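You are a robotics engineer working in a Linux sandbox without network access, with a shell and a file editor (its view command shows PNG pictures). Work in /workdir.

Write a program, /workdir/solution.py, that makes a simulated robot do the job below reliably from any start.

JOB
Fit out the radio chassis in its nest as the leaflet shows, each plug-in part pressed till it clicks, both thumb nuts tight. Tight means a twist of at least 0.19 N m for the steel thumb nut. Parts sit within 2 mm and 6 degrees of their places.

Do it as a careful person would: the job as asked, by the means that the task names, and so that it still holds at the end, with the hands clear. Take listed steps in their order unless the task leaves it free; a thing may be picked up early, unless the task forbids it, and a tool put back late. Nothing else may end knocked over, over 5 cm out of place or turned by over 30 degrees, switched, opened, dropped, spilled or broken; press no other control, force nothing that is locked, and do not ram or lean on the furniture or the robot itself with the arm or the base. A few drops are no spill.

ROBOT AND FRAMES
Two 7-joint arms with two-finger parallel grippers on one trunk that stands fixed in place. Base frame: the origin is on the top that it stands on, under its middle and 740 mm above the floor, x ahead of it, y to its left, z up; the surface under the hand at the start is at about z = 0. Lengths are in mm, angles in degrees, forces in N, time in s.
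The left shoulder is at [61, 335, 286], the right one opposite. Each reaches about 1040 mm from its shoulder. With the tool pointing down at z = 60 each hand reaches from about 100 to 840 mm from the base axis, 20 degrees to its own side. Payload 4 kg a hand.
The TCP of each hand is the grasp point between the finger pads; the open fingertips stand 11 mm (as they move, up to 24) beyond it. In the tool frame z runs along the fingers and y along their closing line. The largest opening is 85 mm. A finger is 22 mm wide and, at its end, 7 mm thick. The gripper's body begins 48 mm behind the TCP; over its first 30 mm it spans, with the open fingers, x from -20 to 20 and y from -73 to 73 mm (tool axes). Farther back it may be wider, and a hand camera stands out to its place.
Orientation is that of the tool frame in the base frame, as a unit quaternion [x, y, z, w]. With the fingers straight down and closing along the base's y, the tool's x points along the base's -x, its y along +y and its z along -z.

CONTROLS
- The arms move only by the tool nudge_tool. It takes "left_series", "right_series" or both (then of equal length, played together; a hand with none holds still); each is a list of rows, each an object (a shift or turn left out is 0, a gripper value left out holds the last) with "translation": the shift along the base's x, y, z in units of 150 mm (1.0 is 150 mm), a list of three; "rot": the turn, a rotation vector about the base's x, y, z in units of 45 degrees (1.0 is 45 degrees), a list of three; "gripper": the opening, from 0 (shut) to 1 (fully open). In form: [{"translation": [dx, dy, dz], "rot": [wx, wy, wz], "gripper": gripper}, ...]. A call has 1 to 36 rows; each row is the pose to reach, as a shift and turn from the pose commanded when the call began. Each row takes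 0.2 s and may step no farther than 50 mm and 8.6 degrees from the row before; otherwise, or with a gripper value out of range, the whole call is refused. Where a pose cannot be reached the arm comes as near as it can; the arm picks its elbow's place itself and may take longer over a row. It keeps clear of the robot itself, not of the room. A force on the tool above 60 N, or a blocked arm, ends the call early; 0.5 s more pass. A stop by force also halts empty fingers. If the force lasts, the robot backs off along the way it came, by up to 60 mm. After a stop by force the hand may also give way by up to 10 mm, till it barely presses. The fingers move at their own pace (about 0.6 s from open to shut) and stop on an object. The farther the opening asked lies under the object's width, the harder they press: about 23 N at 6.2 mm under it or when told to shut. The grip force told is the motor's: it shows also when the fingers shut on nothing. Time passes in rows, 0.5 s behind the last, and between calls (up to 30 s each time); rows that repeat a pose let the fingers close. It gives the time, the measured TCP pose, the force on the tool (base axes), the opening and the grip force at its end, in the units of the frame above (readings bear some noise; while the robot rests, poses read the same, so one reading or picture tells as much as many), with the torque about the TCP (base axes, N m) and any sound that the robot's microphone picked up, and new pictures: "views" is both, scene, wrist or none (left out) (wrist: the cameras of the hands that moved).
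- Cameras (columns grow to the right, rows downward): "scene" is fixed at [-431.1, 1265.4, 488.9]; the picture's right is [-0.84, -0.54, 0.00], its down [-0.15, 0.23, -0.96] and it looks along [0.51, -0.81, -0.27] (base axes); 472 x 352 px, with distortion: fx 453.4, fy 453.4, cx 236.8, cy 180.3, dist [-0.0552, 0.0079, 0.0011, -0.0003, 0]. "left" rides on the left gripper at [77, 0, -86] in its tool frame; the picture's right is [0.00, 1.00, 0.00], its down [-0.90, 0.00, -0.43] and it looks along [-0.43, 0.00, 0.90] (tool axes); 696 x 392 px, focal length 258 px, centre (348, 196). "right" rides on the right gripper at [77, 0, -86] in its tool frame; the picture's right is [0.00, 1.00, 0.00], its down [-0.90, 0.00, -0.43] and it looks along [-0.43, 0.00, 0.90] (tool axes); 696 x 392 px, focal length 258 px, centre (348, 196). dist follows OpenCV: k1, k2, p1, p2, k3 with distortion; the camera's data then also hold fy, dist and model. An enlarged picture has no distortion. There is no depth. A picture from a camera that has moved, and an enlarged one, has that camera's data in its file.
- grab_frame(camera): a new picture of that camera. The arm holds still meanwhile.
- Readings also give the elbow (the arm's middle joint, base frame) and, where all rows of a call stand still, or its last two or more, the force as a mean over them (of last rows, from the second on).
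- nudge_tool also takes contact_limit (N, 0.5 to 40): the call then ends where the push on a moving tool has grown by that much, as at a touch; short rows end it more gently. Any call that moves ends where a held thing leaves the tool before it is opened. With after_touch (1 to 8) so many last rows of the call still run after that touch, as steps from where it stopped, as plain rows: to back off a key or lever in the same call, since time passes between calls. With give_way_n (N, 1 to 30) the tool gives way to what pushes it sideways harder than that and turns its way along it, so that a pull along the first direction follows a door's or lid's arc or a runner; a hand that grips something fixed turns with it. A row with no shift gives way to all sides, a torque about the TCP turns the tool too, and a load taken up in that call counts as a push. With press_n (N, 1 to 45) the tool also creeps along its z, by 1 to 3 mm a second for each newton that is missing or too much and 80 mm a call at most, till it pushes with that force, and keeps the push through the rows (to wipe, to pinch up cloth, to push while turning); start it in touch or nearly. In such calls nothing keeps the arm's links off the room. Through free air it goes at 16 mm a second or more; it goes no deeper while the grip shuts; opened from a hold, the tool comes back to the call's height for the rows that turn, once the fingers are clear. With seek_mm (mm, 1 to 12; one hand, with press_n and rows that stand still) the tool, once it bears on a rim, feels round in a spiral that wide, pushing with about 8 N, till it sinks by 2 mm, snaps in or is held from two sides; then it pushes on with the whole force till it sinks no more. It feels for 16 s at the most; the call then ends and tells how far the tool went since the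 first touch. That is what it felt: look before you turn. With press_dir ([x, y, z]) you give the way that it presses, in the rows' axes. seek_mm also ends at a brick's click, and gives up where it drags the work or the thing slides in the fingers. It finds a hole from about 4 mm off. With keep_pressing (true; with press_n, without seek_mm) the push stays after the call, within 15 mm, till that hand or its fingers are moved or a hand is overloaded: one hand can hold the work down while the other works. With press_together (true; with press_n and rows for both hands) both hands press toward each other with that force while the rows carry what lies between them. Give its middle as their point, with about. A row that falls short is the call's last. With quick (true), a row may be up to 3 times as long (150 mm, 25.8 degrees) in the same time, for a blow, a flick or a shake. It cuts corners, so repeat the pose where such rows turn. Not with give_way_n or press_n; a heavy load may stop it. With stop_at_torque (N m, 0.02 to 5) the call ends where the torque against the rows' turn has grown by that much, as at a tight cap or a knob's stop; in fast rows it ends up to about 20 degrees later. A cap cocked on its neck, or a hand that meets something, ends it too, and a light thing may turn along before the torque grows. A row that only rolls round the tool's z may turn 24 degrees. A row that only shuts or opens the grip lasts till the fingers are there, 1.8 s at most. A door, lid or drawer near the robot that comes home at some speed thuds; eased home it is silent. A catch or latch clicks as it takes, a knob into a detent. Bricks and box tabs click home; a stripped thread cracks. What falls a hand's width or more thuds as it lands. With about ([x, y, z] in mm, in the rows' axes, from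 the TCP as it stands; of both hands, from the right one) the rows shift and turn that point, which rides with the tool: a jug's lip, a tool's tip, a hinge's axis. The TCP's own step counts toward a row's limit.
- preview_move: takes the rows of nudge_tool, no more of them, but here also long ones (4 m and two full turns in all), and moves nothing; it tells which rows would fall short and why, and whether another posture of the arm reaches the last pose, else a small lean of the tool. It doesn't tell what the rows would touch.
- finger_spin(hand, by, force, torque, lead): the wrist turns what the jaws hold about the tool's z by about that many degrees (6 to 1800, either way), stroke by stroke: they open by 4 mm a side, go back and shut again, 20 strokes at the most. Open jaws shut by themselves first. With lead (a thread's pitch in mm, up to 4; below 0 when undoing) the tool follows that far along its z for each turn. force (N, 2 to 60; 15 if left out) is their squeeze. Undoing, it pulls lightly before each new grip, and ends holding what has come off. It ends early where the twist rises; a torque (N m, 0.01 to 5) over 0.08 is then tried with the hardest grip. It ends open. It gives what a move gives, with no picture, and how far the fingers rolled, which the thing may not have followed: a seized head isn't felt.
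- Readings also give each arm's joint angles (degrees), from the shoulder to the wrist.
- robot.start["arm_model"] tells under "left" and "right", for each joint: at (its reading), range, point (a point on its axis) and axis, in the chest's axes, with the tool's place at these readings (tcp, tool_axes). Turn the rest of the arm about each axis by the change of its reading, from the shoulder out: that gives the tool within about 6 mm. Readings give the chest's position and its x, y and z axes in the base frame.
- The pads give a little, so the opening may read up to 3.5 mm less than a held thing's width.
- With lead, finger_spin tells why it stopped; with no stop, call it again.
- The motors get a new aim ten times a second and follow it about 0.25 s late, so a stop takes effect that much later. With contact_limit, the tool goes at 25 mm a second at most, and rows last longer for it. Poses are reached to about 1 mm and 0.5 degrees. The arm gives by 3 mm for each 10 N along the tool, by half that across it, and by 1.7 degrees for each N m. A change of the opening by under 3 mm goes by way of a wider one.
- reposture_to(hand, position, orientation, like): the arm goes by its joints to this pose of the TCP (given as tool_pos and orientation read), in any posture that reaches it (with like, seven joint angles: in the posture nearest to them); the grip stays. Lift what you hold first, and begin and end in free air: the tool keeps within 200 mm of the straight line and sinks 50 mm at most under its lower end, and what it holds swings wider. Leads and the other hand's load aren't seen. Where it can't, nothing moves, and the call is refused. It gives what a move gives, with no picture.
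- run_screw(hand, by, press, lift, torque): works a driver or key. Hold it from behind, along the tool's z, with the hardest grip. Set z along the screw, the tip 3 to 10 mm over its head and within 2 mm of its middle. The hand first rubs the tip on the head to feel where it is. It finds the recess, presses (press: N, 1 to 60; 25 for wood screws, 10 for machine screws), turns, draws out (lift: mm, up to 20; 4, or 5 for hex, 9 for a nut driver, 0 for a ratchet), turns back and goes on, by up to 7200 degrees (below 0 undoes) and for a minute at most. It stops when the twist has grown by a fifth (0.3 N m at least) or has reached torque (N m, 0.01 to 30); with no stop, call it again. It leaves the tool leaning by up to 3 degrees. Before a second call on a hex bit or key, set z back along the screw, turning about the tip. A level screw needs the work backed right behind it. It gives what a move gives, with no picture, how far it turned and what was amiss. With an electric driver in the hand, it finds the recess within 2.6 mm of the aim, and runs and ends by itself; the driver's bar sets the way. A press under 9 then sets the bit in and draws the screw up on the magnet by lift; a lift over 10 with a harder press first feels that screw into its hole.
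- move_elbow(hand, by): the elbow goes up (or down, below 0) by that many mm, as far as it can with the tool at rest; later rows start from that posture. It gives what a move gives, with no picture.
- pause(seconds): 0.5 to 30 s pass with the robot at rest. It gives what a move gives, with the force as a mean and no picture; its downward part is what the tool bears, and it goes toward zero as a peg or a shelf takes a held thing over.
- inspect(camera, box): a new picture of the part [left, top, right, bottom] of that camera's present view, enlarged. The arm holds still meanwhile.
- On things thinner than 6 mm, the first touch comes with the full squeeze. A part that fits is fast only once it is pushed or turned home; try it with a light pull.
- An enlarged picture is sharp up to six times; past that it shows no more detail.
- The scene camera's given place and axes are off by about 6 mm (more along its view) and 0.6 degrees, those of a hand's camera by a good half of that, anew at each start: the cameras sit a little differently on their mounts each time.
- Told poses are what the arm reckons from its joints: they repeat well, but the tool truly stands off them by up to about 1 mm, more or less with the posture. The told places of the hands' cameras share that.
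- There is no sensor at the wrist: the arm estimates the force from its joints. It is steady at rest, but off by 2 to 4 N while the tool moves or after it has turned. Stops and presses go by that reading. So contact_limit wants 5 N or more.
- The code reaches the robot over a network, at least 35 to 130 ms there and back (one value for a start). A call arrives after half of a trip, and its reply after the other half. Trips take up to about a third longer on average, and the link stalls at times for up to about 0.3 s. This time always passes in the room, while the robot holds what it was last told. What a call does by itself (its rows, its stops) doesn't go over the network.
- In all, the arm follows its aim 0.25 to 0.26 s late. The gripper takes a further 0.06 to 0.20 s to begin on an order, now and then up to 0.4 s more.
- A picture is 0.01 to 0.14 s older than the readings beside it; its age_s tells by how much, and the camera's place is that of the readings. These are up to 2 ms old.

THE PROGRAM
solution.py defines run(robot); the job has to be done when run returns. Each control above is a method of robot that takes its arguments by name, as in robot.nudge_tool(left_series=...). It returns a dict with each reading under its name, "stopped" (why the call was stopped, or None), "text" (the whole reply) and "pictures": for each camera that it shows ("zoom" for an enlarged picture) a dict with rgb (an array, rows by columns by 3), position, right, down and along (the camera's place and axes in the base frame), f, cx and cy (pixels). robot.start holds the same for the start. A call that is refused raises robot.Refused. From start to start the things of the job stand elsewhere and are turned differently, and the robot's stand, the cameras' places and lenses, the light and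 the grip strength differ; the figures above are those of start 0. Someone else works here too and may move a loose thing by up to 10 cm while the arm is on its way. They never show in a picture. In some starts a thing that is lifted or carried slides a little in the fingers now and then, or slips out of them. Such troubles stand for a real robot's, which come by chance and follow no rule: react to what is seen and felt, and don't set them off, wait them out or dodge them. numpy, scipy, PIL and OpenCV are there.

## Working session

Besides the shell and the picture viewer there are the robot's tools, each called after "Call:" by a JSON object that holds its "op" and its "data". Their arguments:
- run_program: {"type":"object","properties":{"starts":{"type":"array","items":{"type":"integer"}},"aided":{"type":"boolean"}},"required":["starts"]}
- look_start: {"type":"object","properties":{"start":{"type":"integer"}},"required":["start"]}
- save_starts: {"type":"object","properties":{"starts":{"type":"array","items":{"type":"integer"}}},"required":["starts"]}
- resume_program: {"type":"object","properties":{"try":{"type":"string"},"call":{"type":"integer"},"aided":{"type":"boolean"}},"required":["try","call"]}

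Start 0 reads:
t: 0.0
left_tool_pos: [494.8, 481.7, 360.1]
left_orientation: [0.002, 1.0, 0.001, 0.002]
left_contact_force: [0.0, 0.0, 0.0]
left_ft_torque: [0.0, 0.0, 0.0]
left_grip_width: 85.1
left_grip_force: 0.0
left_joint angles: [14.3, 25.6, 56.0, 73.2, -21.1, 91.5, -141.6]
left_elbow: [243.0, 291.9, 663.1]
right_tool_pos: [375.7, -15.0, 364.2]
right_orientation: [0.0, 1.0, 0.0, 0.0]
right_contact_force: [0.0, 0.0, 0.0]
right_ft_torque: [0.0, 0.0, 0.0]
right_grip_width: 85.1
right_grip_force: 0.1
right_joint angles: [45.0, 18.3, 0.3, 73.8, -0.1, 87.9, 135.3]
right_elbow: [157.2, -241.1, 685.1]
chest position: [-0.2, -0.1, 285.8]
chest axes: [[1.0, -0.0004, 0.0], [0.0004, 1.0, 0.0], [0.0, 0.0, 1.0]]
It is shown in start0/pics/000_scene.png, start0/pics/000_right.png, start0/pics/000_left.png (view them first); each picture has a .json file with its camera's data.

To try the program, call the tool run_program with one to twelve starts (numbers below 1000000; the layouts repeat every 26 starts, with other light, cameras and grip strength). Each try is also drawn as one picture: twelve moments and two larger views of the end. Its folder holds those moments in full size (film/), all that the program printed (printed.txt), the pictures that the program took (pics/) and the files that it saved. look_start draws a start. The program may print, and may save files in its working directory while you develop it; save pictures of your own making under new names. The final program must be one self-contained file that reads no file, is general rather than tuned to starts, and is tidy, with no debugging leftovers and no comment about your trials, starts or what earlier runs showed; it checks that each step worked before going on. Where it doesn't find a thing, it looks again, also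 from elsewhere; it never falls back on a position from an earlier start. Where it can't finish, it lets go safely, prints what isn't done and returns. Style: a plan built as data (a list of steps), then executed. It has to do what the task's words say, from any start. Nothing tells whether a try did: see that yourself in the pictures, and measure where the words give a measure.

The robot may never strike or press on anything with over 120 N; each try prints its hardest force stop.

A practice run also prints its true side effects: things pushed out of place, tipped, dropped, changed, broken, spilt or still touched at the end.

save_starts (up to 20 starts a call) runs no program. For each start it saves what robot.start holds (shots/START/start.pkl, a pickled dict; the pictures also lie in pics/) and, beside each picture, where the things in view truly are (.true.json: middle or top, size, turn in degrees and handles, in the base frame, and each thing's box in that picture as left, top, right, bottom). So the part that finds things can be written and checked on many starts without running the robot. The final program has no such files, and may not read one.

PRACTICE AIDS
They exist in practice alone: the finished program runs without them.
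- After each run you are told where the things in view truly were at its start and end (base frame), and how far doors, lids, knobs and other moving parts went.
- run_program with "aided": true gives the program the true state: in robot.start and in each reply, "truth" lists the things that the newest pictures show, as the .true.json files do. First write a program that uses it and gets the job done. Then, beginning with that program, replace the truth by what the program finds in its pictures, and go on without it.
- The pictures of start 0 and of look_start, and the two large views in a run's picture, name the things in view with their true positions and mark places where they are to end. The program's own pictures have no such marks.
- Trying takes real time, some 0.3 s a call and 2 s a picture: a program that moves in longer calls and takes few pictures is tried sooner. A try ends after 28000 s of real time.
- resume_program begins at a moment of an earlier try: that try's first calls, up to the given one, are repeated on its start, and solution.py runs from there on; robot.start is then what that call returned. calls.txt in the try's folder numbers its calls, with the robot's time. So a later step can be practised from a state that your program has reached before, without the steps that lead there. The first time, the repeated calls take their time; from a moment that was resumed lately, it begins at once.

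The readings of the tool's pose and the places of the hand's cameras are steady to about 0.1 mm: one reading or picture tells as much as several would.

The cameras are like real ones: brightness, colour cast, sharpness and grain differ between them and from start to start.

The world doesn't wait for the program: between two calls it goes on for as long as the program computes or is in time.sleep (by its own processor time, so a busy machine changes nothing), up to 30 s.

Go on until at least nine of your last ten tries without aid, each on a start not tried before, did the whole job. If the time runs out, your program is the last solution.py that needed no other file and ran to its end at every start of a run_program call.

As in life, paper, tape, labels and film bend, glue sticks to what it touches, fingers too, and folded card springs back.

```bash
cd /workdir; ls -laR . | head -50; cat start0/pics/*.json; nproc; python3 -V
```

```text
.:
total 16
drwxr-xr-x  4 agent agent 4096 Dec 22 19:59 .
drwxr-xr-x 22 root  root  4096 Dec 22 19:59 ..
drwxr-xr-x  2 agent agent 4096 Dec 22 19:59 pics
drwxr-xr-x  3 agent agent 4096 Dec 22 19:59 start0

./pics:
total 8
drwxr-xr-x 2 agent agent 4096 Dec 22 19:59 .
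drwxr-xr-x 4 agent agent 4096 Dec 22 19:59 ..

./start0:
total 12
drwxr-xr-x 3 agent agent 4096 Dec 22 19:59 .
drwxr-xr-x 4 agent agent 4096 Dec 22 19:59 ..
drwxr-xr-x 2 agent agent 4096 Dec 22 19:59 pics

./start0/pics:
total 1024
drwxr-xr-x 2 agent agent   4096 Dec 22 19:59 .
drwxr-xr-x 3 agent agent   4096 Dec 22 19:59 ..
-rw-r--r-- 1 agent agent    192 Jan  1  1970 000_left.json
-rw-r--r-- 1 agent agent 420585 Jan  1  1970 000_left.png
-rw-r--r-- 1 agent agent    193 Jan  1  1970 000_right.json
-rw-r--r-- 1 agent agent 363226 Jan  1  1970 000_right.png
-rw-r--r-- 1 agent agent    276 Jan  1  1970 000_scene.json
-rw-r--r-- 1 agent agent 240748 Jan  1  1970 000_scene.png
{"position": [417.8, 481.7, 446.0], "right": [0.003, 1.0, 0.0005], "down": [0.9013, -0.0029, 0.4333], "along": [0.4333, -0.0008, -0.9013], "f": 257.7, "cx": 348.0, "cy": 196.0, "age_s": 0.106}{"position": [298.2, -15.2, 450.5], "right": [-0.0002, 1.0, -0.0011], "down": [0.9027, 0.0007, 0.4304], "along": [0.4304, -0.0009, -0.9027], "f": 257.7, "cx": 348.0, "cy": 196.0, "age_s": 0.11}{"position": [-431.1, 1265.4, 488.9], "right": [-0.8449, -0.535, 0.0], "down": [-0.1462, 0.2309, -0.9619], "along": [0.5146, -0.8127, -0.2733], "f": 453.4, "cx": 236.8, "cy": 180.3, "fy": 453.4, "dist": [-0.0552, 0.0079, 0.0011, -0.0003, 0], "model": "radial", "age_s": 0.116}2
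Python 3.13.15
```

View /workdir/start0/pics/000_scene.png

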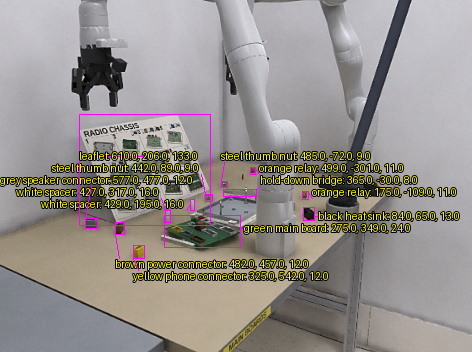

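View /workdir/start0/pics/000_right.png

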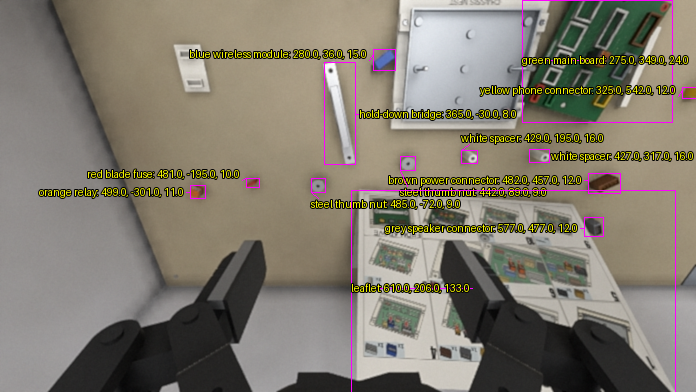

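View /workdir/start0/pics/000_left.png

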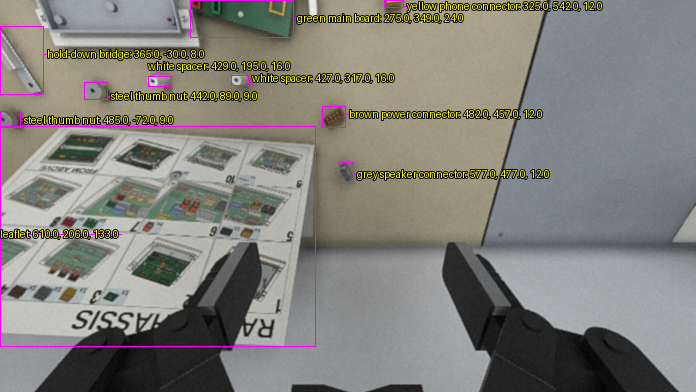

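Call:
{"op": "save_starts", "data": {"starts": [0,1,2,3,4,5,6,7,8,9,10,11,12,13,14,15,16,17,18,19]}}

```text
shots/0: start.pkl, pics/000_scene.true.json, pics/000_right.true.json, pics/000_left.true.json
shots/1: start.pkl, pics/000_scene.true.json, pics/000_right.true.json, pics/000_left.true.json
shots/2: start.pkl, pics/000_scene.true.json, pics/000_right.true.json, pics/000_left.true.json
shots/3: start.pkl, pics/000_scene.true.json, pics/000_right.true.json, pics/000_left.true.json
shots/4: start.pkl, pics/000_scene.true.json, pics/000_right.true.json, pics/000_left.true.json
shots/5: start.pkl, pics/000_scene.true.json, pics/000_right.true.json, pics/000_left.true.json
shots/6: start.pkl, pics/000_scene.true.json, pics/000_right.true.json, pics/000_left.true.json
shots/7: start.pkl, pics/000_scene.true.json, pics/000_right.true.json, pics/000_left.true.json
shots/8: start.pkl, pics/000_scene.true.json, pics/000_right.true.json, pics/000_left.true.json
shots/9: start.pkl, pics/000_scene.true.json, pics/000_right.true.json, pics/000_left.true.json
shots/10: start.pkl, pics/000_scene.true.json, pics/000_right.true.json, pics/000_left.true.json
shots/11: start.pkl, pics/000_scene.true.json, pics/000_right.true.json, pics/000_left.true.json
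shots/12: start.pkl, pics/000_scene.true.json, pics/000_right.true.json, pics/000_left.true.json
shots/13: start.pkl, pics/000_scene.true.json, pics/000_right.true.json, pics/000_left.true.json
shots/14: start.pkl, pics/000_scene.true.json, pics/000_right.true.json, pics/000_left.true.json
shots/15: start.pkl, pics/000_scene.true.json, pics/000_right.true.json, pics/000_left.true.json
shots/16: start.pkl, pics/000_scene.true.json, pics/000_right.true.json, pics/000_left.true.json
shots/17: start.pkl, pics/000_scene.true.json, pics/000_right.true.json, pics/000_left.true.json
shots/18: start.pkl, pics/000_scene.true.json, pics/000_right.true.json, pics/000_left.true.json
shots/19: start.pkl, pics/000_scene.true.json, pics/000_right.true.json, pics/000_left.true.json
```

Call:
{"op": "look_start", "data": {"start": 1}}

```text
t: 0.0
left_tool_pos: [398.8, 229.2, 326.3]
left_orientation: [0.0, 1.0, 0.0, 0.001]
left_contact_force: [0.0, 0.0, 0.0]
left_ft_torque: [0.0, 0.0, 0.0]
left_grip_width: 85.1
left_grip_force: 0.1
left_joint angles: [135.0, -38.9, 75.7, 97.8, 37.6, 92.6, 119.0]
left_elbow: [251.1, 505.9, 617.3]
right_tool_pos: [437.3, -142.6, 267.6]
right_orientation: [0.001, 1.0, 0.0, 0.0]
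right_contact_force: [0.0, 0.0, 0.0]
right_ft_torque: [0.0, 0.0, 0.0]
right_grip_width: 85.1
right_grip_force: 0.0
right_joint angles: [0.2, 21.6, -36.6, 92.0, 13.4, 70.9, 140.6]
right_elbow: [211.1, -336.0, 679.1]
chest position: [0.1, 0.0, 285.7]
chest axes: [[1.0, -0.0004, 0.0], [0.0004, 1.0, 0.0], [0.0, 0.0, 1.0]]
pictures: runs/002_start1/pics/000_scene.png, runs/002_start1/pics/000_right.png, runs/002_start1/pics/000_left.png
```

```bash
cd /workdir; ls -R shots/0; cat shots/0/pics/*.true.json; python3 -c "
import pickle
d=pickle.load(open('shots/0/start.pkl','rb'))
for k,v in d.items():
    if k=='pictures':
        for c,p in v.items(): print(c,{a:(b if a!='rgb' else b.shape) for a,b in p.items()})
    else: print(k,repr(v))
"
```

```text
shots/0:
pics
start.pkl

shots/0/pics:
000_left.json
000_left.png
000_left.true.json
000_right.json
000_right.png
000_right.true.json
000_scene.json
000_scene.png
000_scene.true.json
{"time_s": 0.0, "things": [{"name": "green main board", "centre": [275.0, 349.0, 24.0], "size": [166.0, 136.0, 24.0], "yaw": -14.0, "tilt": 0, "foot_top_z": [12.0, 36.0], "box": [190, 0, 293, 37]}, {"name": "white spacer", "centre": [429.0, 195.0, 16.0], "size": [14.0, 14.0, 31.0], "yaw": 52.0, "tilt": 0, "foot_top_z": [0.0, 31.0], "box": [148, 76, 171, 86]}, {"name": "white spacer", "centre": [427.0, 317.0, 16.0], "size": [14.0, 14.0, 31.0], "yaw": -9.0, "tilt": 0, "foot_top_z": [0.0, 31.0], "box": [231, 75, 248, 85]}, {"name": "hold-down bridge", "centre": [365.0, -30.0, 8.0], "size": [166.0, 18.0, 16.0], "yaw": 12.0, "tilt": 0, "foot_top_z": [0.0, 16.0], "box": [0, 26, 43, 94]}, {"name": "brown power connector", "centre": [482.0, 457.0, 12.0], "size": [34.0, 14.0, 24.0], "yaw": 123.0, "tilt": 0, "foot_top_z": [0.0, 24.0], "box": [322, 106, 345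, 127]}, {"name": "grey speaker connector", "centre": [577.0, 477.0, 12.0], "size": [28.0, 14.0, 24.0], "yaw": 27.0, "tilt": 0, "foot_top_z": [0.0, 24.0], "box": [339, 162, 353, 183]}, {"name": "yellow phone connector", "centre": [325.0, 542.0, 12.0], "size": [22.0, 14.0, 24.0], "yaw": -85.0, "tilt": 0, "foot_top_z": [0.0, 24.0], "box": [384, 0, 403, 7]}, {"name": "blue wireless module", "centre": [280.0, 36.0, 15.0], "size": [28.0, 13.0, 30.0], "yaw": -54.0, "tilt": 0, "foot_top_z": [0.0, 30.0]}, {"name": "black heat sink", "centre": [84.0, 65.0, 13.0], "size": [40.0, 20.0, 26.0], "yaw": 137.0, "tilt": 0, "foot_top_z": [0.0, 26.0]}, {"name": "orange relay", "centre": [175.0, -109.0, 11.0], "size": [15.0, 15.0, 22.0], "yaw": 96.0, "tilt": 0, "foot_top_z": [0.0, 22.0]}, {"name": "orange relay", "centre": [499.0, -301.0, 11.0], "size": [15.0, 15.0, 22.0], "yaw": -111.0, "tilt": 0, "foot_top_z": [0.0, 22.0]}, {"name": "red blade fuse", "centre": [481.0, -195.0, 10.0], "size": [19.0, 5.0, 19.0], "yaw": 114.0, "tilt": 0, "foot_top_z": [0.0, 19.0]}, {"name": "steel thumb nut", "centre": [442.0, 89.0, 9.0], "size": [25.0, 25.0, 17.0], "yaw": -176.0, "tilt": 0, "foot_top_z": [0.0, 17.0], "box": [84, 82, 107, 99]}, {"name": "steel thumb nut", "centre": [485.0, -72.0, 9.0], "size": [25.0, 25.0, 17.0], "yaw": -1.0, "tilt": 0, "foot_top_z": [0.0, 17.0], "box": [0, 111, 20, 127]}, {"name": "leaflet", "centre": [610.0, 206.0, 133.0], "size": [420.0, 193.0, 265.0], "yaw": -94.0, "tilt": 0, "foot_top_z": [0.0, 265.0], "box": [0, 126, 315, 346]}]}{"time_s": 0.0, "things": [{"name": "green main board", "centre": [275.0, 349.0, 24.0], "size": [166.0, 136.0, 24.0], "yaw": -14.0, "tilt": 0, "foot_top_z": [12.0, 36.0], "box": [522, 0, 672, 122]}, {"name": "white spacer", "centre": [429.0, 195.0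, 16.0], "size": [14.0, 14.0, 31.0], "yaw": 52.0, "tilt": 0, "foot_top_z": [0.0, 31.0], "box": [461, 150, 477, 163]}, {"name": "white spacer", "centre": [427.0, 317.0, 16.0], "size": [14.0, 14.0, 31.0], "yaw": -9.0, "tilt": 0, "foot_top_z": [0.0, 31.0], "box": [529, 149, 549, 162]}, {"name": "hold-down bridge", "centre": [365.0, -30.0, 8.0], "size": [166.0, 18.0, 16.0], "yaw": 12.0, "tilt": 0, "foot_top_z": [0.0, 16.0], "box": [324, 62, 355, 164]}, {"name": "brown power connector", "centre": [482.0, 457.0, 12.0], "size": [34.0, 14.0, 24.0], "yaw": 123.0, "tilt": 0, "foot_top_z": [0.0, 24.0], "box": [588, 173, 620, 193]}, {"name": "grey speaker connector", "centre": [577.0, 477.0, 12.0], "size": [28.0, 14.0, 24.0], "yaw": 27.0, "tilt": 0, "foot_top_z": [0.0, 24.0], "box": [584, 217, 603, 236]}, {"name": "yellow phone connector", "centre": [325.0, 542.0, 12.0], "size": [22.0, 14.0, 24.0], "yaw": -85.0, "tilt": 0, "foot_top_z": [0.0, 24.0], "box": [682, 87, 696, 98]}, {"name": "blue wireless module", "centre": [280.0, 36.0, 15.0], "size": [28.0, 13.0, 30.0], "yaw": -54.0, "tilt": 0, "foot_top_z": [0.0, 30.0], "box": [373, 49, 395, 70]}, {"name": "black heat sink", "centre": [84.0, 65.0, 13.0], "size": [40.0, 20.0, 26.0], "yaw": 137.0, "tilt": 0, "foot_top_z": [0.0, 26.0]}, {"name": "orange relay", "centre": [175.0, -109.0, 11.0], "size": [15.0, 15.0, 22.0], "yaw": 96.0, "tilt": 0, "foot_top_z": [0.0, 22.0]}, {"name": "orange relay", "centre": [499.0, -301.0, 11.0], "size": [15.0, 15.0, 22.0], "yaw": -111.0, "tilt": 0, "foot_top_z": [0.0, 22.0], "box": [190, 185, 205, 198]}, {"name": "red blade fuse", "centre": [481.0, -195.0, 10.0], "size": [19.0, 5.0, 19.0], "yaw": 114.0, "tilt": 0, "foot_top_z": [0.0, 19.0], "box": [246, 178, 259, 187]}, {"name": "steel thumb nut", "centre":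 [442.0, 89.0, 9.0], "size": [25.0, 25.0, 17.0], "yaw": -176.0, "tilt": 0, "foot_top_z": [0.0, 17.0], "box": [400, 156, 415, 170]}, {"name": "steel thumb nut", "centre": [485.0, -72.0, 9.0], "size": [25.0, 25.0, 17.0], "yaw": -1.0, "tilt": 0, "foot_top_z": [0.0, 17.0], "box": [311, 178, 325, 192]}, {"name": "leaflet", "centre": [610.0, 206.0, 133.0], "size": [420.0, 193.0, 265.0], "yaw": -94.0, "tilt": 0, "foot_top_z": [0.0, 265.0], "box": [351, 190, 675, 392]}]}{"time_s": 0.0, "things": [{"name": "green main board", "centre": [275.0, 349.0, 24.0], "size": [166.0, 136.0, 24.0], "yaw": -14.0, "tilt": 0, "foot_top_z": [12.0, 36.0], "box": [164, 215, 240, 247]}, {"name": "white spacer", "centre": [429.0, 195.0, 16.0], "size": [14.0, 14.0, 31.0], "yaw": 52.0, "tilt": 0, "foot_top_z": [0.0, 31.0], "box": [190, 199, 194, 210]}, {"name": "white spacer", "centre": [427.0, 317.0, 16.0], "size": [14.0, 14.0, 31.0], "yaw": -9.0, "tilt": 0, "foot_top_z": [0.0, 31.0], "box": [165, 210, 170, 222]}, {"name": "hold-down bridge", "centre": [365.0, -30.0, 8.0], "size": [166.0, 18.0, 16.0], "yaw": 12.0, "tilt": 0, "foot_top_z": [0.0, 16.0], "box": [223, 189, 256, 196]}, {"name": "brown power connector", "centre": [482.0, 457.0, 12.0], "size": [34.0, 14.0, 24.0], "yaw": 123.0, "tilt": 0, "foot_top_z": [0.0, 24.0], "box": [115, 222, 124, 234]}, {"name": "grey speaker connector", "centre": [577.0, 477.0, 12.0], "size": [28.0, 14.0, 24.0], "yaw": 27.0, "tilt": 0, "foot_top_z": [0.0, 24.0], "box": [85, 218, 97, 228]}, {"name": "yellow phone connector", "centre": [325.0, 542.0, 12.0], "size": [22.0, 14.0, 24.0], "yaw": -85.0, "tilt": 0, "foot_top_z": [0.0, 24.0], "box": [133, 245, 144, 258]}, {"name": "blue wireless module", "centre": [280.0, 36.0, 15.0], "size": [28.0, 13.0, 30.0], "yaw": -54.0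, "tilt": 0, "foot_top_z": [0.0, 30.0]}, {"name": "black heat sink", "centre": [84.0, 65.0, 13.0], "size": [40.0, 20.0, 26.0], "yaw": 137.0, "tilt": 0, "foot_top_z": [0.0, 26.0], "box": [303, 207, 314, 220]}, {"name": "orange relay", "centre": [175.0, -109.0, 11.0], "size": [15.0, 15.0, 22.0], "yaw": 96.0, "tilt": 0, "foot_top_z": [0.0, 22.0], "box": [302, 191, 308, 199]}, {"name": "orange relay", "centre": [499.0, -301.0, 11.0], "size": [15.0, 15.0, 22.0], "yaw": -111.0, "tilt": 0, "foot_top_z": [0.0, 22.0], "box": [250, 167, 255, 174]}, {"name": "red blade fuse", "centre": [481.0, -195.0, 10.0], "size": [19.0, 5.0, 19.0], "yaw": 114.0, "tilt": 0, "foot_top_z": [0.0, 19.0]}, {"name": "steel thumb nut", "centre": [442.0, 89.0, 9.0], "size": [25.0, 25.0, 17.0], "yaw": -176.0, "tilt": 0, "foot_top_z": [0.0, 17.0], "box": [205, 194, 212, 201]}, {"name": "steel thumb nut", "centre": [485.0, -72.0, 9.0], "size": [25.0, 25.0, 17.0], "yaw": -1.0, "tilt": 0, "foot_top_z": [0.0, 17.0], "box": [221, 181, 227, 187]}, {"name": "leaflet", "centre": [610.0, 206.0, 133.0], "size": [420.0, 193.0, 265.0], "yaw": -94.0, "tilt": 0, "foot_top_z": [0.0, 265.0], "box": [79, 114, 210, 225]}]}stopped None
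text 't: 0.0\nleft_tool_pos: [494.8, 481.7, 360.1]\nleft_orientation: [0.002, 1.0, 0.001, 0.002]\nleft_contact_force: [0.0, 0.0, 0.0]\nleft_ft_torque: [0.0, 0.0, 0.0]\nleft_grip_width: 85.1\nleft_grip_force: 0.0\nleft_joint angles: [14.3, 25.6, 56.0, 73.2, -21.1, 91.5, -141.6]\nleft_elbow: [243.0, 291.9, 663.1]\nright_tool_pos: [375.7, -15.0, 364.2]\nright_orientation: [0.0, 1.0, 0.0, 0.0]\nright_contact_force: [0.0, 0.0, 0.0]\nright_ft_torque: [0.0, 0.0, 0.0]\nright_grip_width: 85.1\nright_grip_force: 0.1\nright_joint angles: [45.0, 18.3, 0.3, 73.8, -0.1, 87.9, 135.3]\nright_elbow: [157.2, -241.1, 685.1]\nchest position: [-0.2, -0.1, 285.8]\nchest axes: [[1.0, -0.0004, 0.0], [0.0004, 1.0, 0.0], [0.0, 0.0, 1.0]]'
t 0.0
left_tool_pos [494.8, 481.7, 360.1]
left_orientation [0.002, 1.0, 0.001, 0.002]
left_contact_force [0.0, 0.0, 0.0]
left_ft_torque [0.0, 0.0, 0.0]
left_grip_width 85.1
left_grip_force 0.0
left_joint angles [14.3, 25.6, 56.0, 73.2, -21.1, 91.5, -141.6]
left_elbow [243.0, 291.9, 663.1]
right_tool_pos [375.7, -15.0, 364.2]
right_orientation [0.0, 1.0, 0.0, 0.0]
right_contact_force [0.0, 0.0, 0.0]
right_ft_torque [0.0, 0.0, 0.0]
right_grip_width 85.1
right_grip_force 0.1
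right_joint angles [45.0, 18.3, 0.3, 73.8, -0.1, 87.9, 135.3]
right_elbow [157.2, -241.1, 685.1]
chest position [-0.2, -0.1, 285.8]
chest axes [[1.0, -0.0004, 0.0], [0.0004, 1.0, 0.0], [0.0, 0.0, 1.0]]
scene {'position': array([-431.1, 1265.4,  488.9]), 'right': array([-0.8449, -0.535 ,  0.    ]), 'down': array([-0.1462,  0.2309, -0.9619]), 'along': array([ 0.5146, -0.8127, -0.2733]), 'f': 453.4, 'cx': 236.8, 'cy': 180.3, 'fy': 453.4, 'dist': array([-0.0552,  0.0079,  0.0011, -0.0003,  0.    ]), 'model': 'radial', 'age_s': 0.116, 'rgb': (352, 472, 3)}
right {'position': array([298.2, -15.2, 450.5]), 'right': array([-2.0e-04,  1.0e+00, -1.1e-03]), 'down': array([9.027e-01, 7.000e-04, 4.304e-01]), 'along': array([ 4.304e-01, -9.000e-04, -9.027e-01]), 'f': 257.7, 'cx': 348.0, 'cy': 196.0, 'age_s': 0.11, 'rgb': (392, 696, 3)}
left {'position': array([417.8, 481.7, 446. ]), 'right': array([3.e-03, 1.e+00, 5.e-04]), 'down': array([ 0.9013, -0.0029,  0.4333]), 'along': array([ 4.333e-01, -8.000e-04, -9.013e-01]), 'f': 257.7, 'cx': 348.0, 'cy': 196.0, 'age_s': 0.106, 'rgb': (392, 696, 3)}
arm_model {'left': {'at': [14.29, 25.62, 56.0, 73.21, -21.07, 91.5, -141.59], 'range': [[-175.0, 175.0], [-126.0, 126.0], [-175.0, 175.0], [2.0, 145.0], [-175.0, 175.0], [-117.0, 117.0], [-175.0, 175.0]], 'point': [[60.0, 330.0, -128.3], [61.3, 335.2, 0.0], [151.1, 318.9, 189.7], [243.0, 291.9, 377.1], [410.3, 416.3, 380.9], [493.5, 481.7, 383.9], [494.1, 481.8, 216.5]], 'axis': [[0.0, 0.0, -1.0], [0.2468, 0.9691, 0.0], [0.419, -0.1067, 0.9017], [-0.5864, 0.7264, 0.3585], [0.7847, 0.6192, 0.0289], [-0.6194, 0.7851, -0.0009], [0.0028, 0.001, -1.0]], 'slides': [False, False, False, False, False, False, False], 'tcp': [494.5, 481.9, 74.4], 'tool_axes': [[-1.0, 0.0024, -0.0028], [0.0024, 1.0, 0.001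], [0.0028, 0.001, -1.0]]}, 'right': {'at': [44.98, 18.27, 0.31, 73.84, -0.11, 87.93, 135.35], 'range': [[-175.0, 175.0], [-126.0, 126.0], [-175.0, 175.0], [2.0, 145.0], [-175.0, 175.0], [-117.0, 117.0], [-175.0, 175.0]], 'point': [[60.0, -330.0, -128.3], [63.8, -333.8, 0.0], [115.0, -291.7, 199.8], [157.1, -240.6, 399.6], [300.7, -89.6, 391.9], [375.9, -15.0, 388.0], [375.7, -14.9, 220.6]], 'axis': [[0.0, 0.0, 1.0], [-0.7068, 0.7074, 0.0], [-0.2217, -0.2216, -0.9496], [-0.7032, 0.711, -0.0017], [-0.7106, -0.7027, 0.0367], [-0.7031, 0.7111, 0.0002], [0.0006, 0.0002, 1.0]], 'slides': [False, False, False, False, False, False, False], 'tcp': [375.6, -15.0, 78.5], 'tool_axes': [[-1.0, -0.0005, 0.0006], [-0.0005, 1.0, -0.0002], [-0.0006, -0.0002, -1.0]]}}
```

View /workdir/runs/002_start1/pics/000_scene.png

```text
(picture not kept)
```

View /workdir/runs/002_start1/pics/000_right.png

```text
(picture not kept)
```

View /workdir/runs/002_start1/pics/000_left.png

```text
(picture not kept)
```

Call:
{"op": "save_starts", "data": {"starts": [20,21,22,23,24,25,26,27,28,29,52,53]}}

```text
shots/20: start.pkl, pics/000_scene.true.json, pics/000_right.true.json, pics/000_left.true.json
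shots/21: start.pkl, pics/000_scene.true.json, pics/000_right.true.json, pics/000_left.true.json
shots/22: start.pkl, pics/000_scene.true.json, pics/000_right.true.json, pics/000_left.true.json
shots/23: start.pkl, pics/000_scene.true.json, pics/000_right.true.json, pics/000_left.true.json
shots/24: start.pkl, pics/000_scene.true.json, pics/000_right.true.json, pics/000_left.true.json
shots/25: start.pkl, pics/000_scene.true.json, pics/000_right.true.json, pics/000_left.true.json
shots/26: start.pkl, pics/000_scene.true.json, pics/000_right.true.json, pics/000_left.true.json
shots/27: start.pkl, pics/000_scene.true.json, pics/000_right.true.json, pics/000_left.true.json
shots/28: start.pkl, pics/000_scene.true.json, pics/000_right.true.json, pics/000_left.true.json
shots/29: start.pkl, pics/000_scene.true.json, pics/000_right.true.json, pics/000_left.true.json
shots/52: start.pkl, pics/000_scene.true.json, pics/000_right.true.json, pics/000_left.true.json
shots/53: start.pkl, pics/000_scene.true.json, pics/000_right.true.json, pics/000_left.true.json
```

```bash
cd /workdir; cat > lst.py <<'E'
import json,sys,pickle
for s in map(int,sys.argv[1:]):
    d=json.load(open(f'shots/{s}/pics/000_scene.true.json'))
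    st=pickle.load(open(f'shots/{s}/start.pkl','rb'))
    print('==',s,st['left_tool_pos'],st['right_tool_pos'],st['chest position'],st['pictures']['scene']['position'],st['pictures']['left']['f'],st['pictures']['right']['f'], [k for k in d if k not in('things','time_s')])
    for t in d['things']:
        print('  ',t['name'],t['centre'],t['size'],t['yaw'],{k:v for k,v in t.items() if k not in('name','centre','size','yaw','tilt','foot_top_z','box')} or '')
E
python3 lst.py 1 2 3 4
```

```text
== 1 [398.8, 229.2, 326.3] [437.3, -142.6, 267.6] [0.1, 0.0, 285.7] [-451.7 1173.6  716.6] 257.7 257.7 []
   green main board [292.0, 382.0, 24.0] [166.0, 136.0, 24.0] -90.0 
   white spacer [398.0, 206.0, 16.0] [14.0, 14.0, 31.0] -45.0 
   white spacer [142.0, 314.0, 16.0] [14.0, 14.0, 31.0] 118.0 
   hold-down bridge [355.0, -6.0, 8.0] [166.0, 18.0, 16.0] 57.0 
   brown power connector [438.0, 514.0, 12.0] [34.0, 14.0, 24.0] 165.0 
   grey speaker connector [155.0, 674.0, 12.0] [28.0, 14.0, 24.0] 178.0 
   yellow phone connector [316.0, 543.0, 12.0] [22.0, 14.0, 24.0] -50.0 
   silver tuner [400.0, -349.0, 15.0] [42.0, 13.0, 30.0] 82.0 
   blue wireless module [547.0, -40.0, 15.0] [28.0, 13.0, 30.0] 112.0 
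   black heat sink [526.0, -181.0, 13.0] [40.0, 20.0, 26.0] 53.0 
   gold shield can [456.0, -59.0, 8.0] [26.0, 22.0, 16.0] -85.0 
   orange relay [253.0, -148.0, 11.0] [15.0, 15.0, 22.0] 19.0 
   orange relay [385.0, -256.0, 11.0] [15.0, 15.0, 22.0] -78.0 
   green blade fuse [247.0, -86.0, 10.0] [19.0, 5.0, 19.0] 30.0 
   steel thumb nut [150.0, -333.0, 9.0] [25.0, 25.0, 17.0] -136.0 
   steel thumb nut [393.0, -170.0, 9.0] [25.0, 25.0, 17.0] -5.0 
== 2 [489.4, 392.0, 296.4] [375.4, -24.0, 296.4] [-0.0, 0.2, 285.7] [ 126.8 1016.2  578.5] 257.7 257.7 []
   green main board [292.0, 382.0, 24.0] [166.0, 136.0, 24.0] -90.0 
   white spacer [366.0, 507.0, 16.0] [14.0, 14.0, 31.0] -83.0 
   white spacer [248.0, 523.0, 16.0] [14.0, 14.0, 31.0] 107.0 
   hold-down bridge [389.0, -57.0, 8.0] [166.0, 18.0, 16.0] -3.0 
   brown power connector [184.0, 479.0, 12.0] [34.0, 14.0, 24.0] 9.0 
   grey speaker connector [145.0, 567.0, 12.0] [28.0, 14.0, 24.0] 116.0 
   yellow phone connector [400.0, 470.0, 12.0] [22.0, 14.0, 24.0] 179.0 
   silver tuner [161.0, 117.0, 15.0] [42.0, 13.0, 30.0] -145.0 
   blue wireless module [318.0, -152.0, 15.0] [28.0, 13.0, 30.0] -135.0 
   black heat sink [518.0, -115.0, 13.0] [40.0, 20.0, 26.0] -134.0 
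   orange relay [391.0, -261.0, 11.0] [15.0, 15.0, 22.0] -89.0 
   orange relay [216.0, -100.0, 11.0] [15.0, 15.0, 22.0] -1.0 
   red blade fuse [442.0, 57.0, 10.0] [19.0, 5.0, 19.0] 165.0 
   green blade fuse [471.0, -331.0, 10.0] [19.0, 5.0, 19.0] -62.0 
   steel thumb nut [430.0, 150.0, 9.0] [25.0, 25.0, 17.0] -73.0 
   steel thumb nut [120.0, -26.0, 9.0] [25.0, 25.0, 17.0] 76.0 
== 3 [399.6, 226.8, 359.2] [495.3, -226.1, 280.7] [-0.0, -0.1, 285.9] [ -14.2  111.1 1169. ] 257.7 257.7 []
   green main board [292.0, 354.0, 24.0] [166.0, 136.0, 24.0] 170.0 
   white spacer [140.0, 264.0, 16.0] [14.0, 14.0, 31.0] 170.0 
   white spacer [481.0, 475.0, 16.0] [14.0, 14.0, 31.0] 169.0 
   hold-down bridge [288.0, -385.0, 8.0] [166.0, 18.0, 16.0] -168.0 
   grey speaker connector [243.0, 570.0, 12.0] [28.0, 14.0, 24.0] 74.0 
   yellow phone connector [157.0, 341.0, 12.0] [22.0, 14.0, 24.0] -3.0 
   silver tuner [411.0, -6.0, 15.0] [42.0, 13.0, 30.0] 92.0 
   blue wireless module [325.0, -201.0, 15.0] [28.0, 13.0, 30.0] -123.0 
   black heat sink [371.0, -136.0, 13.0] [40.0, 20.0, 26.0] -140.0 
   gold shield can [372.0, 90.0, 8.0] [26.0, 22.0, 16.0] 33.0 
   orange relay [263.0, -92.0, 11.0] [15.0, 15.0, 22.0] -174.0 
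   red blade fuse [225.0, -109.0, 10.0] [19.0, 5.0, 19.0] -5.0 
   steel thumb nut [152.0, -207.0, 9.0] [25.0, 25.0, 17.0] 33.0 
   steel thumb nut [296.0, -135.0, 9.0] [25.0, 25.0, 17.0] 127.0 
   leaflet [558.0, 179.0, 133.0] [420.0, 193.0, 265.0] -86.0 
== 4 [459.8, -5.8, 374.0] [381.1, -549.3, 363.9] [-0.0, -0.1, 285.8] [-135.4 -171.4 1111.9] 257.7 257.7 []
   green main board [222.0, 71.0, 24.0] [166.0, 136.0, 24.0] 93.0 
   white spacer [63.0, 200.0, 16.0] [14.0, 14.0, 31.0] 66.0 
   white spacer [327.0, 102.0, 16.0] [14.0, 14.0, 31.0] 164.0 
   hold-down bridge [341.0, -87.0, 8.0] [166.0, 18.0, 16.0] -95.0 
   brown power connector [70.0, 108.0, 12.0] [34.0, 14.0, 24.0] -120.0 
   grey speaker connector [231.0, 391.0, 12.0] [28.0, 14.0, 24.0] 152.0 
   yellow phone connector [73.0, 254.0, 12.0] [22.0, 14.0, 24.0] -69.0 
   silver tuner [338.0, -211.0, 15.0] [42.0, 13.0, 30.0] -120.0 
   blue wireless module [150.0, -505.0, 15.0] [28.0, 13.0, 30.0] 94.0 
   black heat sink [344.0, -448.0, 13.0] [40.0, 20.0, 26.0] 138.0 
   gold shield can [287.0, -308.0, 8.0] [26.0, 22.0, 16.0] -32.0 
   orange relay [-39.0, -257.0, 11.0] [15.0, 15.0, 22.0] 12.0 
   orange relay [211.0, -293.0, 11.0] [15.0, 15.0, 22.0] 82.0 
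   green blade fuse [278.0, -345.0, 10.0] [19.0, 5.0, 19.0] -25.0 
   steel thumb nut [220.0, -341.0, 9.0] [25.0, 25.0, 17.0] -41.0 
   steel thumb nut [402.0, -426.0, 9.0] [25.0, 25.0, 17.0] -123.0 
```

```bash
cd /workdir; cat > lst2.py <<'E'
import json,sys,pickle,collections
for s in list(range(30))+[52,53]:
    d=json.load(open(f'shots/{s}/pics/000_scene.true.json'))
    st=pickle.load(open(f'shots/{s}/start.pkl','rb'))
    c=collections.Counter(t['name'] for t in d['things'])
    g=lambda n:[(t['centre'][:2],t['yaw']) for t in d['things'] if t['name']==n]
    print(s,st['left_tool_pos'],st['right_tool_pos'],'board',g('green main board'),'leaf',g('leaflet'),len(d['things']))
    allc=globals().setdefault('A',collections.defaultdict(set))
    for t in d['things']: allc[t['name']].add((tuple(t['size']),c[t['name']]))
for k,v in allc.items(): print(k,v)
E
python3 lst2.py
python3 - <<'E'
import pickle,numpy as np,cv2
ims=[]
for s in range(26):
    st=pickle.load(open(f'/workdir/shots/{s}/start.pkl','rb'))
    im=st['pictures']['scene']['rgb'].copy()
    im=cv2.resize(im,(472,352))
    cv2.putText(im,str(s),(5,25),0,0.9,(255,0,0),2)
    ims.append(im)
while len(ims)<32: ims.append(ims[0]*0)
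for k in range(2):
    m=np.vstack([np.hstack(ims[k*16+r*4:k*16+r*4+4]) for r in range(4)])
    cv2.imwrite(f'/workdir/pics/m{k}.png',m[:,:,::-1])
E
```

```text
0 [494.8, 481.7, 360.1] [375.7, -15.0, 364.2] board [([275.0, 349.0], -14.0)] leaf [([610.0, 206.0], -94.0)] 15
1 [398.8, 229.2, 326.3] [437.3, -142.6, 267.6] board [([292.0, 382.0], -90.0)] leaf [] 16
2 [489.4, 392.0, 296.4] [375.4, -24.0, 296.4] board [([292.0, 382.0], -90.0)] leaf [] 16
3 [399.6, 226.8, 359.2] [495.3, -226.1, 280.7] board [([292.0, 354.0], 170.0)] leaf [([558.0, 179.0], -86.0)] 15
4 [459.8, -5.8, 374.0] [381.1, -549.3, 363.9] board [([222.0, 71.0], 93.0)] leaf [] 16
5 [419.7, 187.8, 295.6] [430.2, -161.7, 297.6] board [([242.0, 332.0], -90.0)] leaf [] 16
6 [510.6, 433.2, 335.7] [375.9, -15.9, 319.5] board [([362.0, 646.0], -129.0)] leaf [([613.0, 169.0], -95.0)] 16
7 [516.6, 342.3, 284.0] [359.5, -108.9, 373.4] board [([364.0, 358.0], -7.0)] leaf [] 16
8 [456.9, 294.1, 275.6] [457.3, -51.2, 273.0] board [([201.0, 486.0], 0.0)] leaf [([599.0, 190.0], -90.0)] 16
9 [453.0, -81.9, 320.7] [422.0, -527.4, 369.7] board [([206.0, 48.0], 2.0)] leaf [([490.0, -181.0], -97.0)] 14
10 [459.9, -10.4, 374.0] [445.0, -488.3, 324.9] board [([192.0, 232.0], -90.0)] leaf [] 16
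11 [457.2, 294.0, 300.9] [374.5, -37.8, 309.0] board [([162.0, 530.0], -177.0)] leaf [] 16
12 [368.5, 76.6, 355.5] [458.1, -292.9, 362.3] board [([234.0, 194.0], 27.0)] leaf [] 16
13 [386.5, 248.9, 335.4] [444.0, -120.1, 316.1] board [([358.0, 405.0], -168.0)] leaf [] 16
14 [455.4, -64.8, 374.0] [434.5, -555.5, 352.2] board [([100.0, 130.0], -19.0)] leaf [] 16
15 [463.0, 545.8, 298.3] [376.1, -13.0, 320.4] board [([292.0, 382.0], -90.0)] leaf [] 16
16 [542.5, -28.7, 296.6] [387.0, -569.8, 350.1] board [([197.0, -16.0], -115.0)] leaf [] 16
17 [377.9, 500.5, 316.1] [375.8, -7.1, 281.6] board [([320.0, 351.0], 5.0)] leaf [] 16
18 [404.4, 482.6, 348.7] [369.7, 71.0, 358.1] board [([340.0, 382.0], 138.0)] leaf [([610.0, 149.0], -91.0)] 16
19 [402.7, 222.7, 342.0] [439.2, -136.9, 276.6] board [([248.0, 408.0], -47.0)] leaf [([583.0, 114.0], -90.0)] 16
20 [472.2, 394.1, 335.8] [375.3, -24.7, 330.3] board [([316.0, 384.0], -62.0)] leaf [([623.0, 165.0], -90.0)] 16
21 [435.6, 148.0, 355.0] [368.8, -275.0, 348.6] board [([360.0, 376.0], -178.0)] leaf [([496.0, 75.0], -92.0)] 15
22 [399.1, 228.5, 335.4] [431.2, -158.7, 366.0] board [([245.0, 353.0], 3.0)] leaf [([544.0, 49.0], -91.0)] 16
23 [427.1, 424.1, 324.6] [375.6, 24.1, 309.0] board [([242.0, 332.0], -90.0)] leaf [] 16
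24 [417.4, 348.2, 331.0] [452.3, -84.2, 318.3] board [([268.0, 338.0], 0.0)] leaf [] 16
25 [456.1, -60.0, 374.0] [396.3, -474.0, 317.1] board [([264.0, 184.0], 93.0)] leaf [([498.0, -21.0], -98.0)] 16
26 [460.9, 404.9, 360.7] [375.1, -24.7, 371.1] board [([275.0, 349.0], -14.0)] leaf [] 16
27 [500.6, 328.0, 343.1] [370.0, -72.3, 335.5] board [([292.0, 382.0], -90.0)] leaf [] 16
28 [447.5, 448.5, 304.4] [372.7, -52.6, 318.9] board [([292.0, 382.0], -90.0)] leaf [] 16
29 [425.9, 173.8, 317.1] [429.0, -164.1, 358.2] board [([292.0, 354.0], 170.0)] leaf [([558.0, 179.0], -86.0)] 15
52 [465.4, 445.4, 280.1] [376.0, 12.4, 323.3] board [([275.0, 349.0], -14.0)] leaf [] 16
53 [406.1, 215.8, 333.6] [363.3, -97.2, 340.7] board [([292.0, 382.0], -90.0)] leaf [] 16
green main board {((166.0, 136.0, 24.0), 1)}
white spacer {((14.0, 14.0, 31.0), 1), ((14.0, 14.0, 31.0), 2)}
hold-down bridge {((166.0, 18.0, 16.0), 1)}
brown power connector {((34.0, 14.0, 24.0), 1)}
grey speaker connector {((28.0, 14.0, 24.0), 1)}
yellow phone connector {((22.0, 14.0, 24.0), 1)}
blue wireless module {((28.0, 13.0, 30.0), 1)}
black heat sink {((40.0, 20.0, 26.0), 1)}
orange relay {((15.0, 15.0, 22.0), 1), ((15.0, 15.0, 22.0), 2)}
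red blade fuse {((19.0, 5.0, 19.0), 1)}
steel thumb nut {((25.0, 25.0, 17.0), 1), ((25.0, 25.0, 17.0), 2)}
leaflet {((420.0, 193.0, 265.0), 1)}
silver tuner {((42.0, 13.0, 30.0), 1)}
gold shield can {((26.0, 22.0, 16.0), 1)}
green blade fuse {((19.0, 5.0, 19.0), 1)}
```

View /workdir/pics/m0.png

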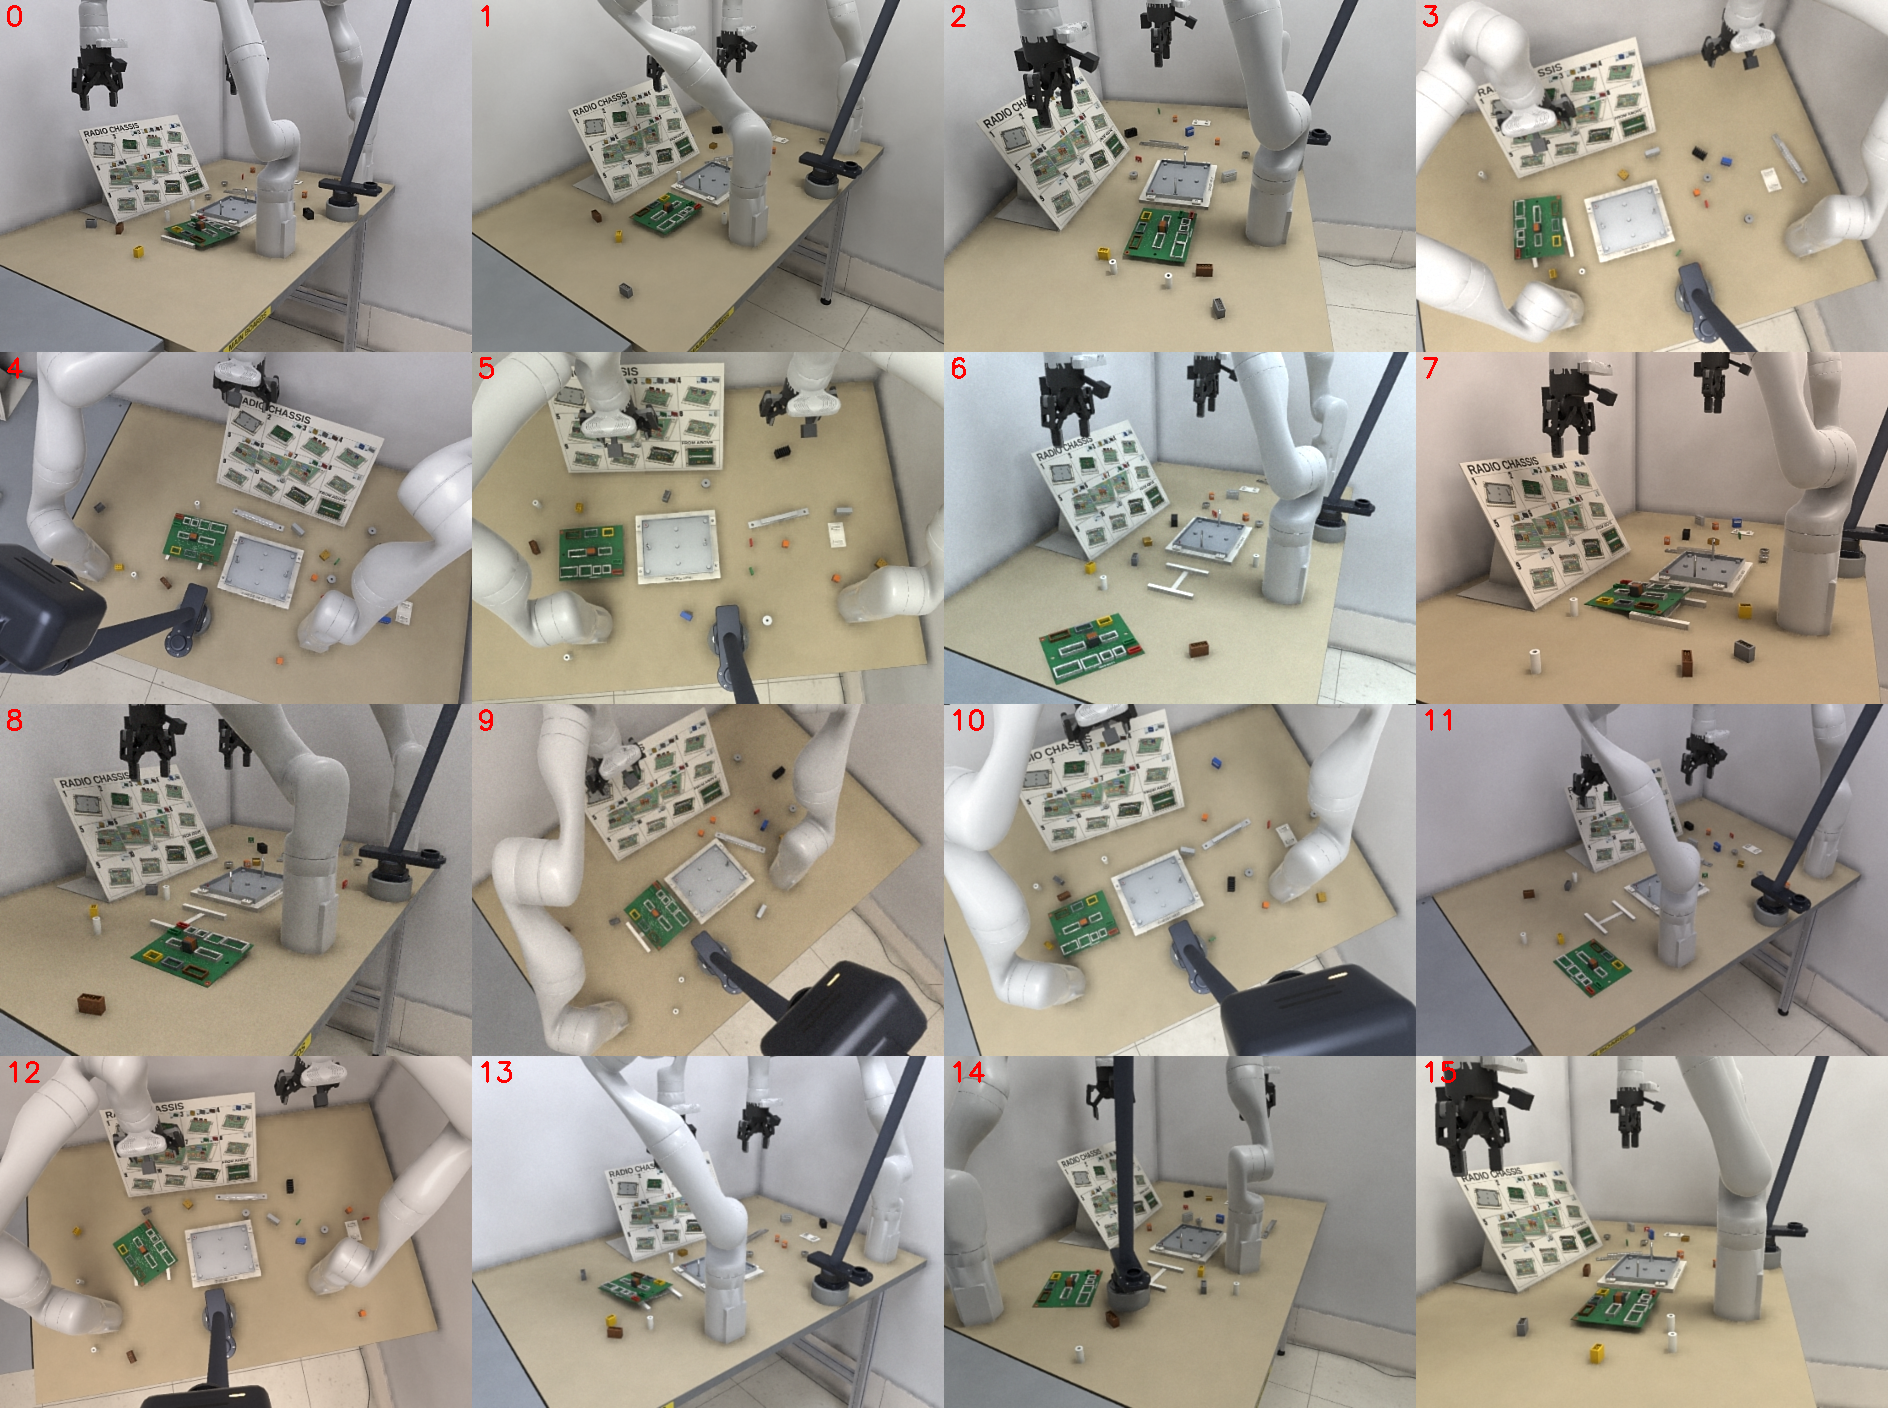

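```bash
cd /workdir; mkdir -p dev; cat > dev/base0.py <<'E'
import numpy as np, cv2, pickle, time
from scipy.spatial.transform import Rotation as Rot
DOWN=np.array([[-1.,0,0],[0,1,0],[0,0,-1]])
def Rz(a): return Rot.from_euler('z',a,degrees=True).as_matrix()
def Ry(a): return Rot.from_euler('y',a,degrees=True).as_matrix()
def Rx(a): return Rot.from_euler('x',a,degrees=True).as_matrix()
class H:
    def __init__(s,robot):
        s.r=robot; s.last=robot.start; s.n=0; s.shots=[]
    def pose(s,h):
        return np.array(s.last[h+'_tool_pos']),Rot.from_quat(s.last[h+'_orientation']).as_matrix()
    def move(s,h,p=None,R=None,g=None,step=40,**k):
        p0,R0=s.pose(h)
        p=p0 if p is None else np.array(p,float); R=R0 if R is None else R
        w=Rot.from_matrix(R@R0.T).as_rotvec(degrees=True)
        n=int(max(1,np.ceil(np.linalg.norm(p-p0)/step),np.ceil(np.linalg.norm(w)/8)))
        rows=[]
        for i in range(1,n+1):
            r={'translation':list((p-p0)*i/n/150),'rot':list(w*i/n/45)}
            if g is not None: r['gripper']=g
            rows.append(r)
        rows+= [rows[-1]]*(3 if g is not None else 1)
        s.last=s.r.nudge_tool(**{h+'_series':rows[:36]},**k)
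        print(h,'->',np.round(p,1),'got',s.last[h+'_tool_pos'],s.last[h+'_joint angles'],'F',s.last[h+'_contact_force'],'w',s.last[h+'_grip_width'],s.last['stopped'])
        return s.last
    def snap(s,cam,box=None,name=None):
        r=s.r.inspect(camera=cam,box=box) if box else s.r.grab_frame(camera=cam)
        p=r['pictures']['zoom' if box else cam]
        s.n+=1
        pickle.dump({'pic':p,'last':{k:v for k,v in s.last.items() if k!='pictures'},'truth':r.get('truth')},open(f'{name or s.n}.pkl','wb'))
        print('snap',s.n,name,p['rgb'].shape,p['f'],p['cx'],p['cy'])
        return p
E
cat > dev/e1.py <<'E'
def run(robot):
    h=H(robot)
    print(robot.start.keys()); print(robot.start.get('truth'))
    h.move('right',[380,-200,360])
    h.move('left',[430,215,260],Rz(-4)@Ry(-37)@DOWN)
    h.snap('left')
    for j in range(3):
        for i in range(4):
            x0=150+i*100; y0=20+j*90
            h.snap('left',[x0,y0,x0+116,y0+100])
    h.move('left',[330,350,200],DOWN)
    r=robot.grab_frame(camera='left'); print(r['text']); print(r.keys())
    h.snap('left',[230,20,470,240])
    h.move('left',[330,160,200],DOWN)
    h.snap('left')
    h.snap('left',[200,20,500,260])
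E
cat dev/base0.py dev/e1.py > solution.py
```

```text
(no output)
```

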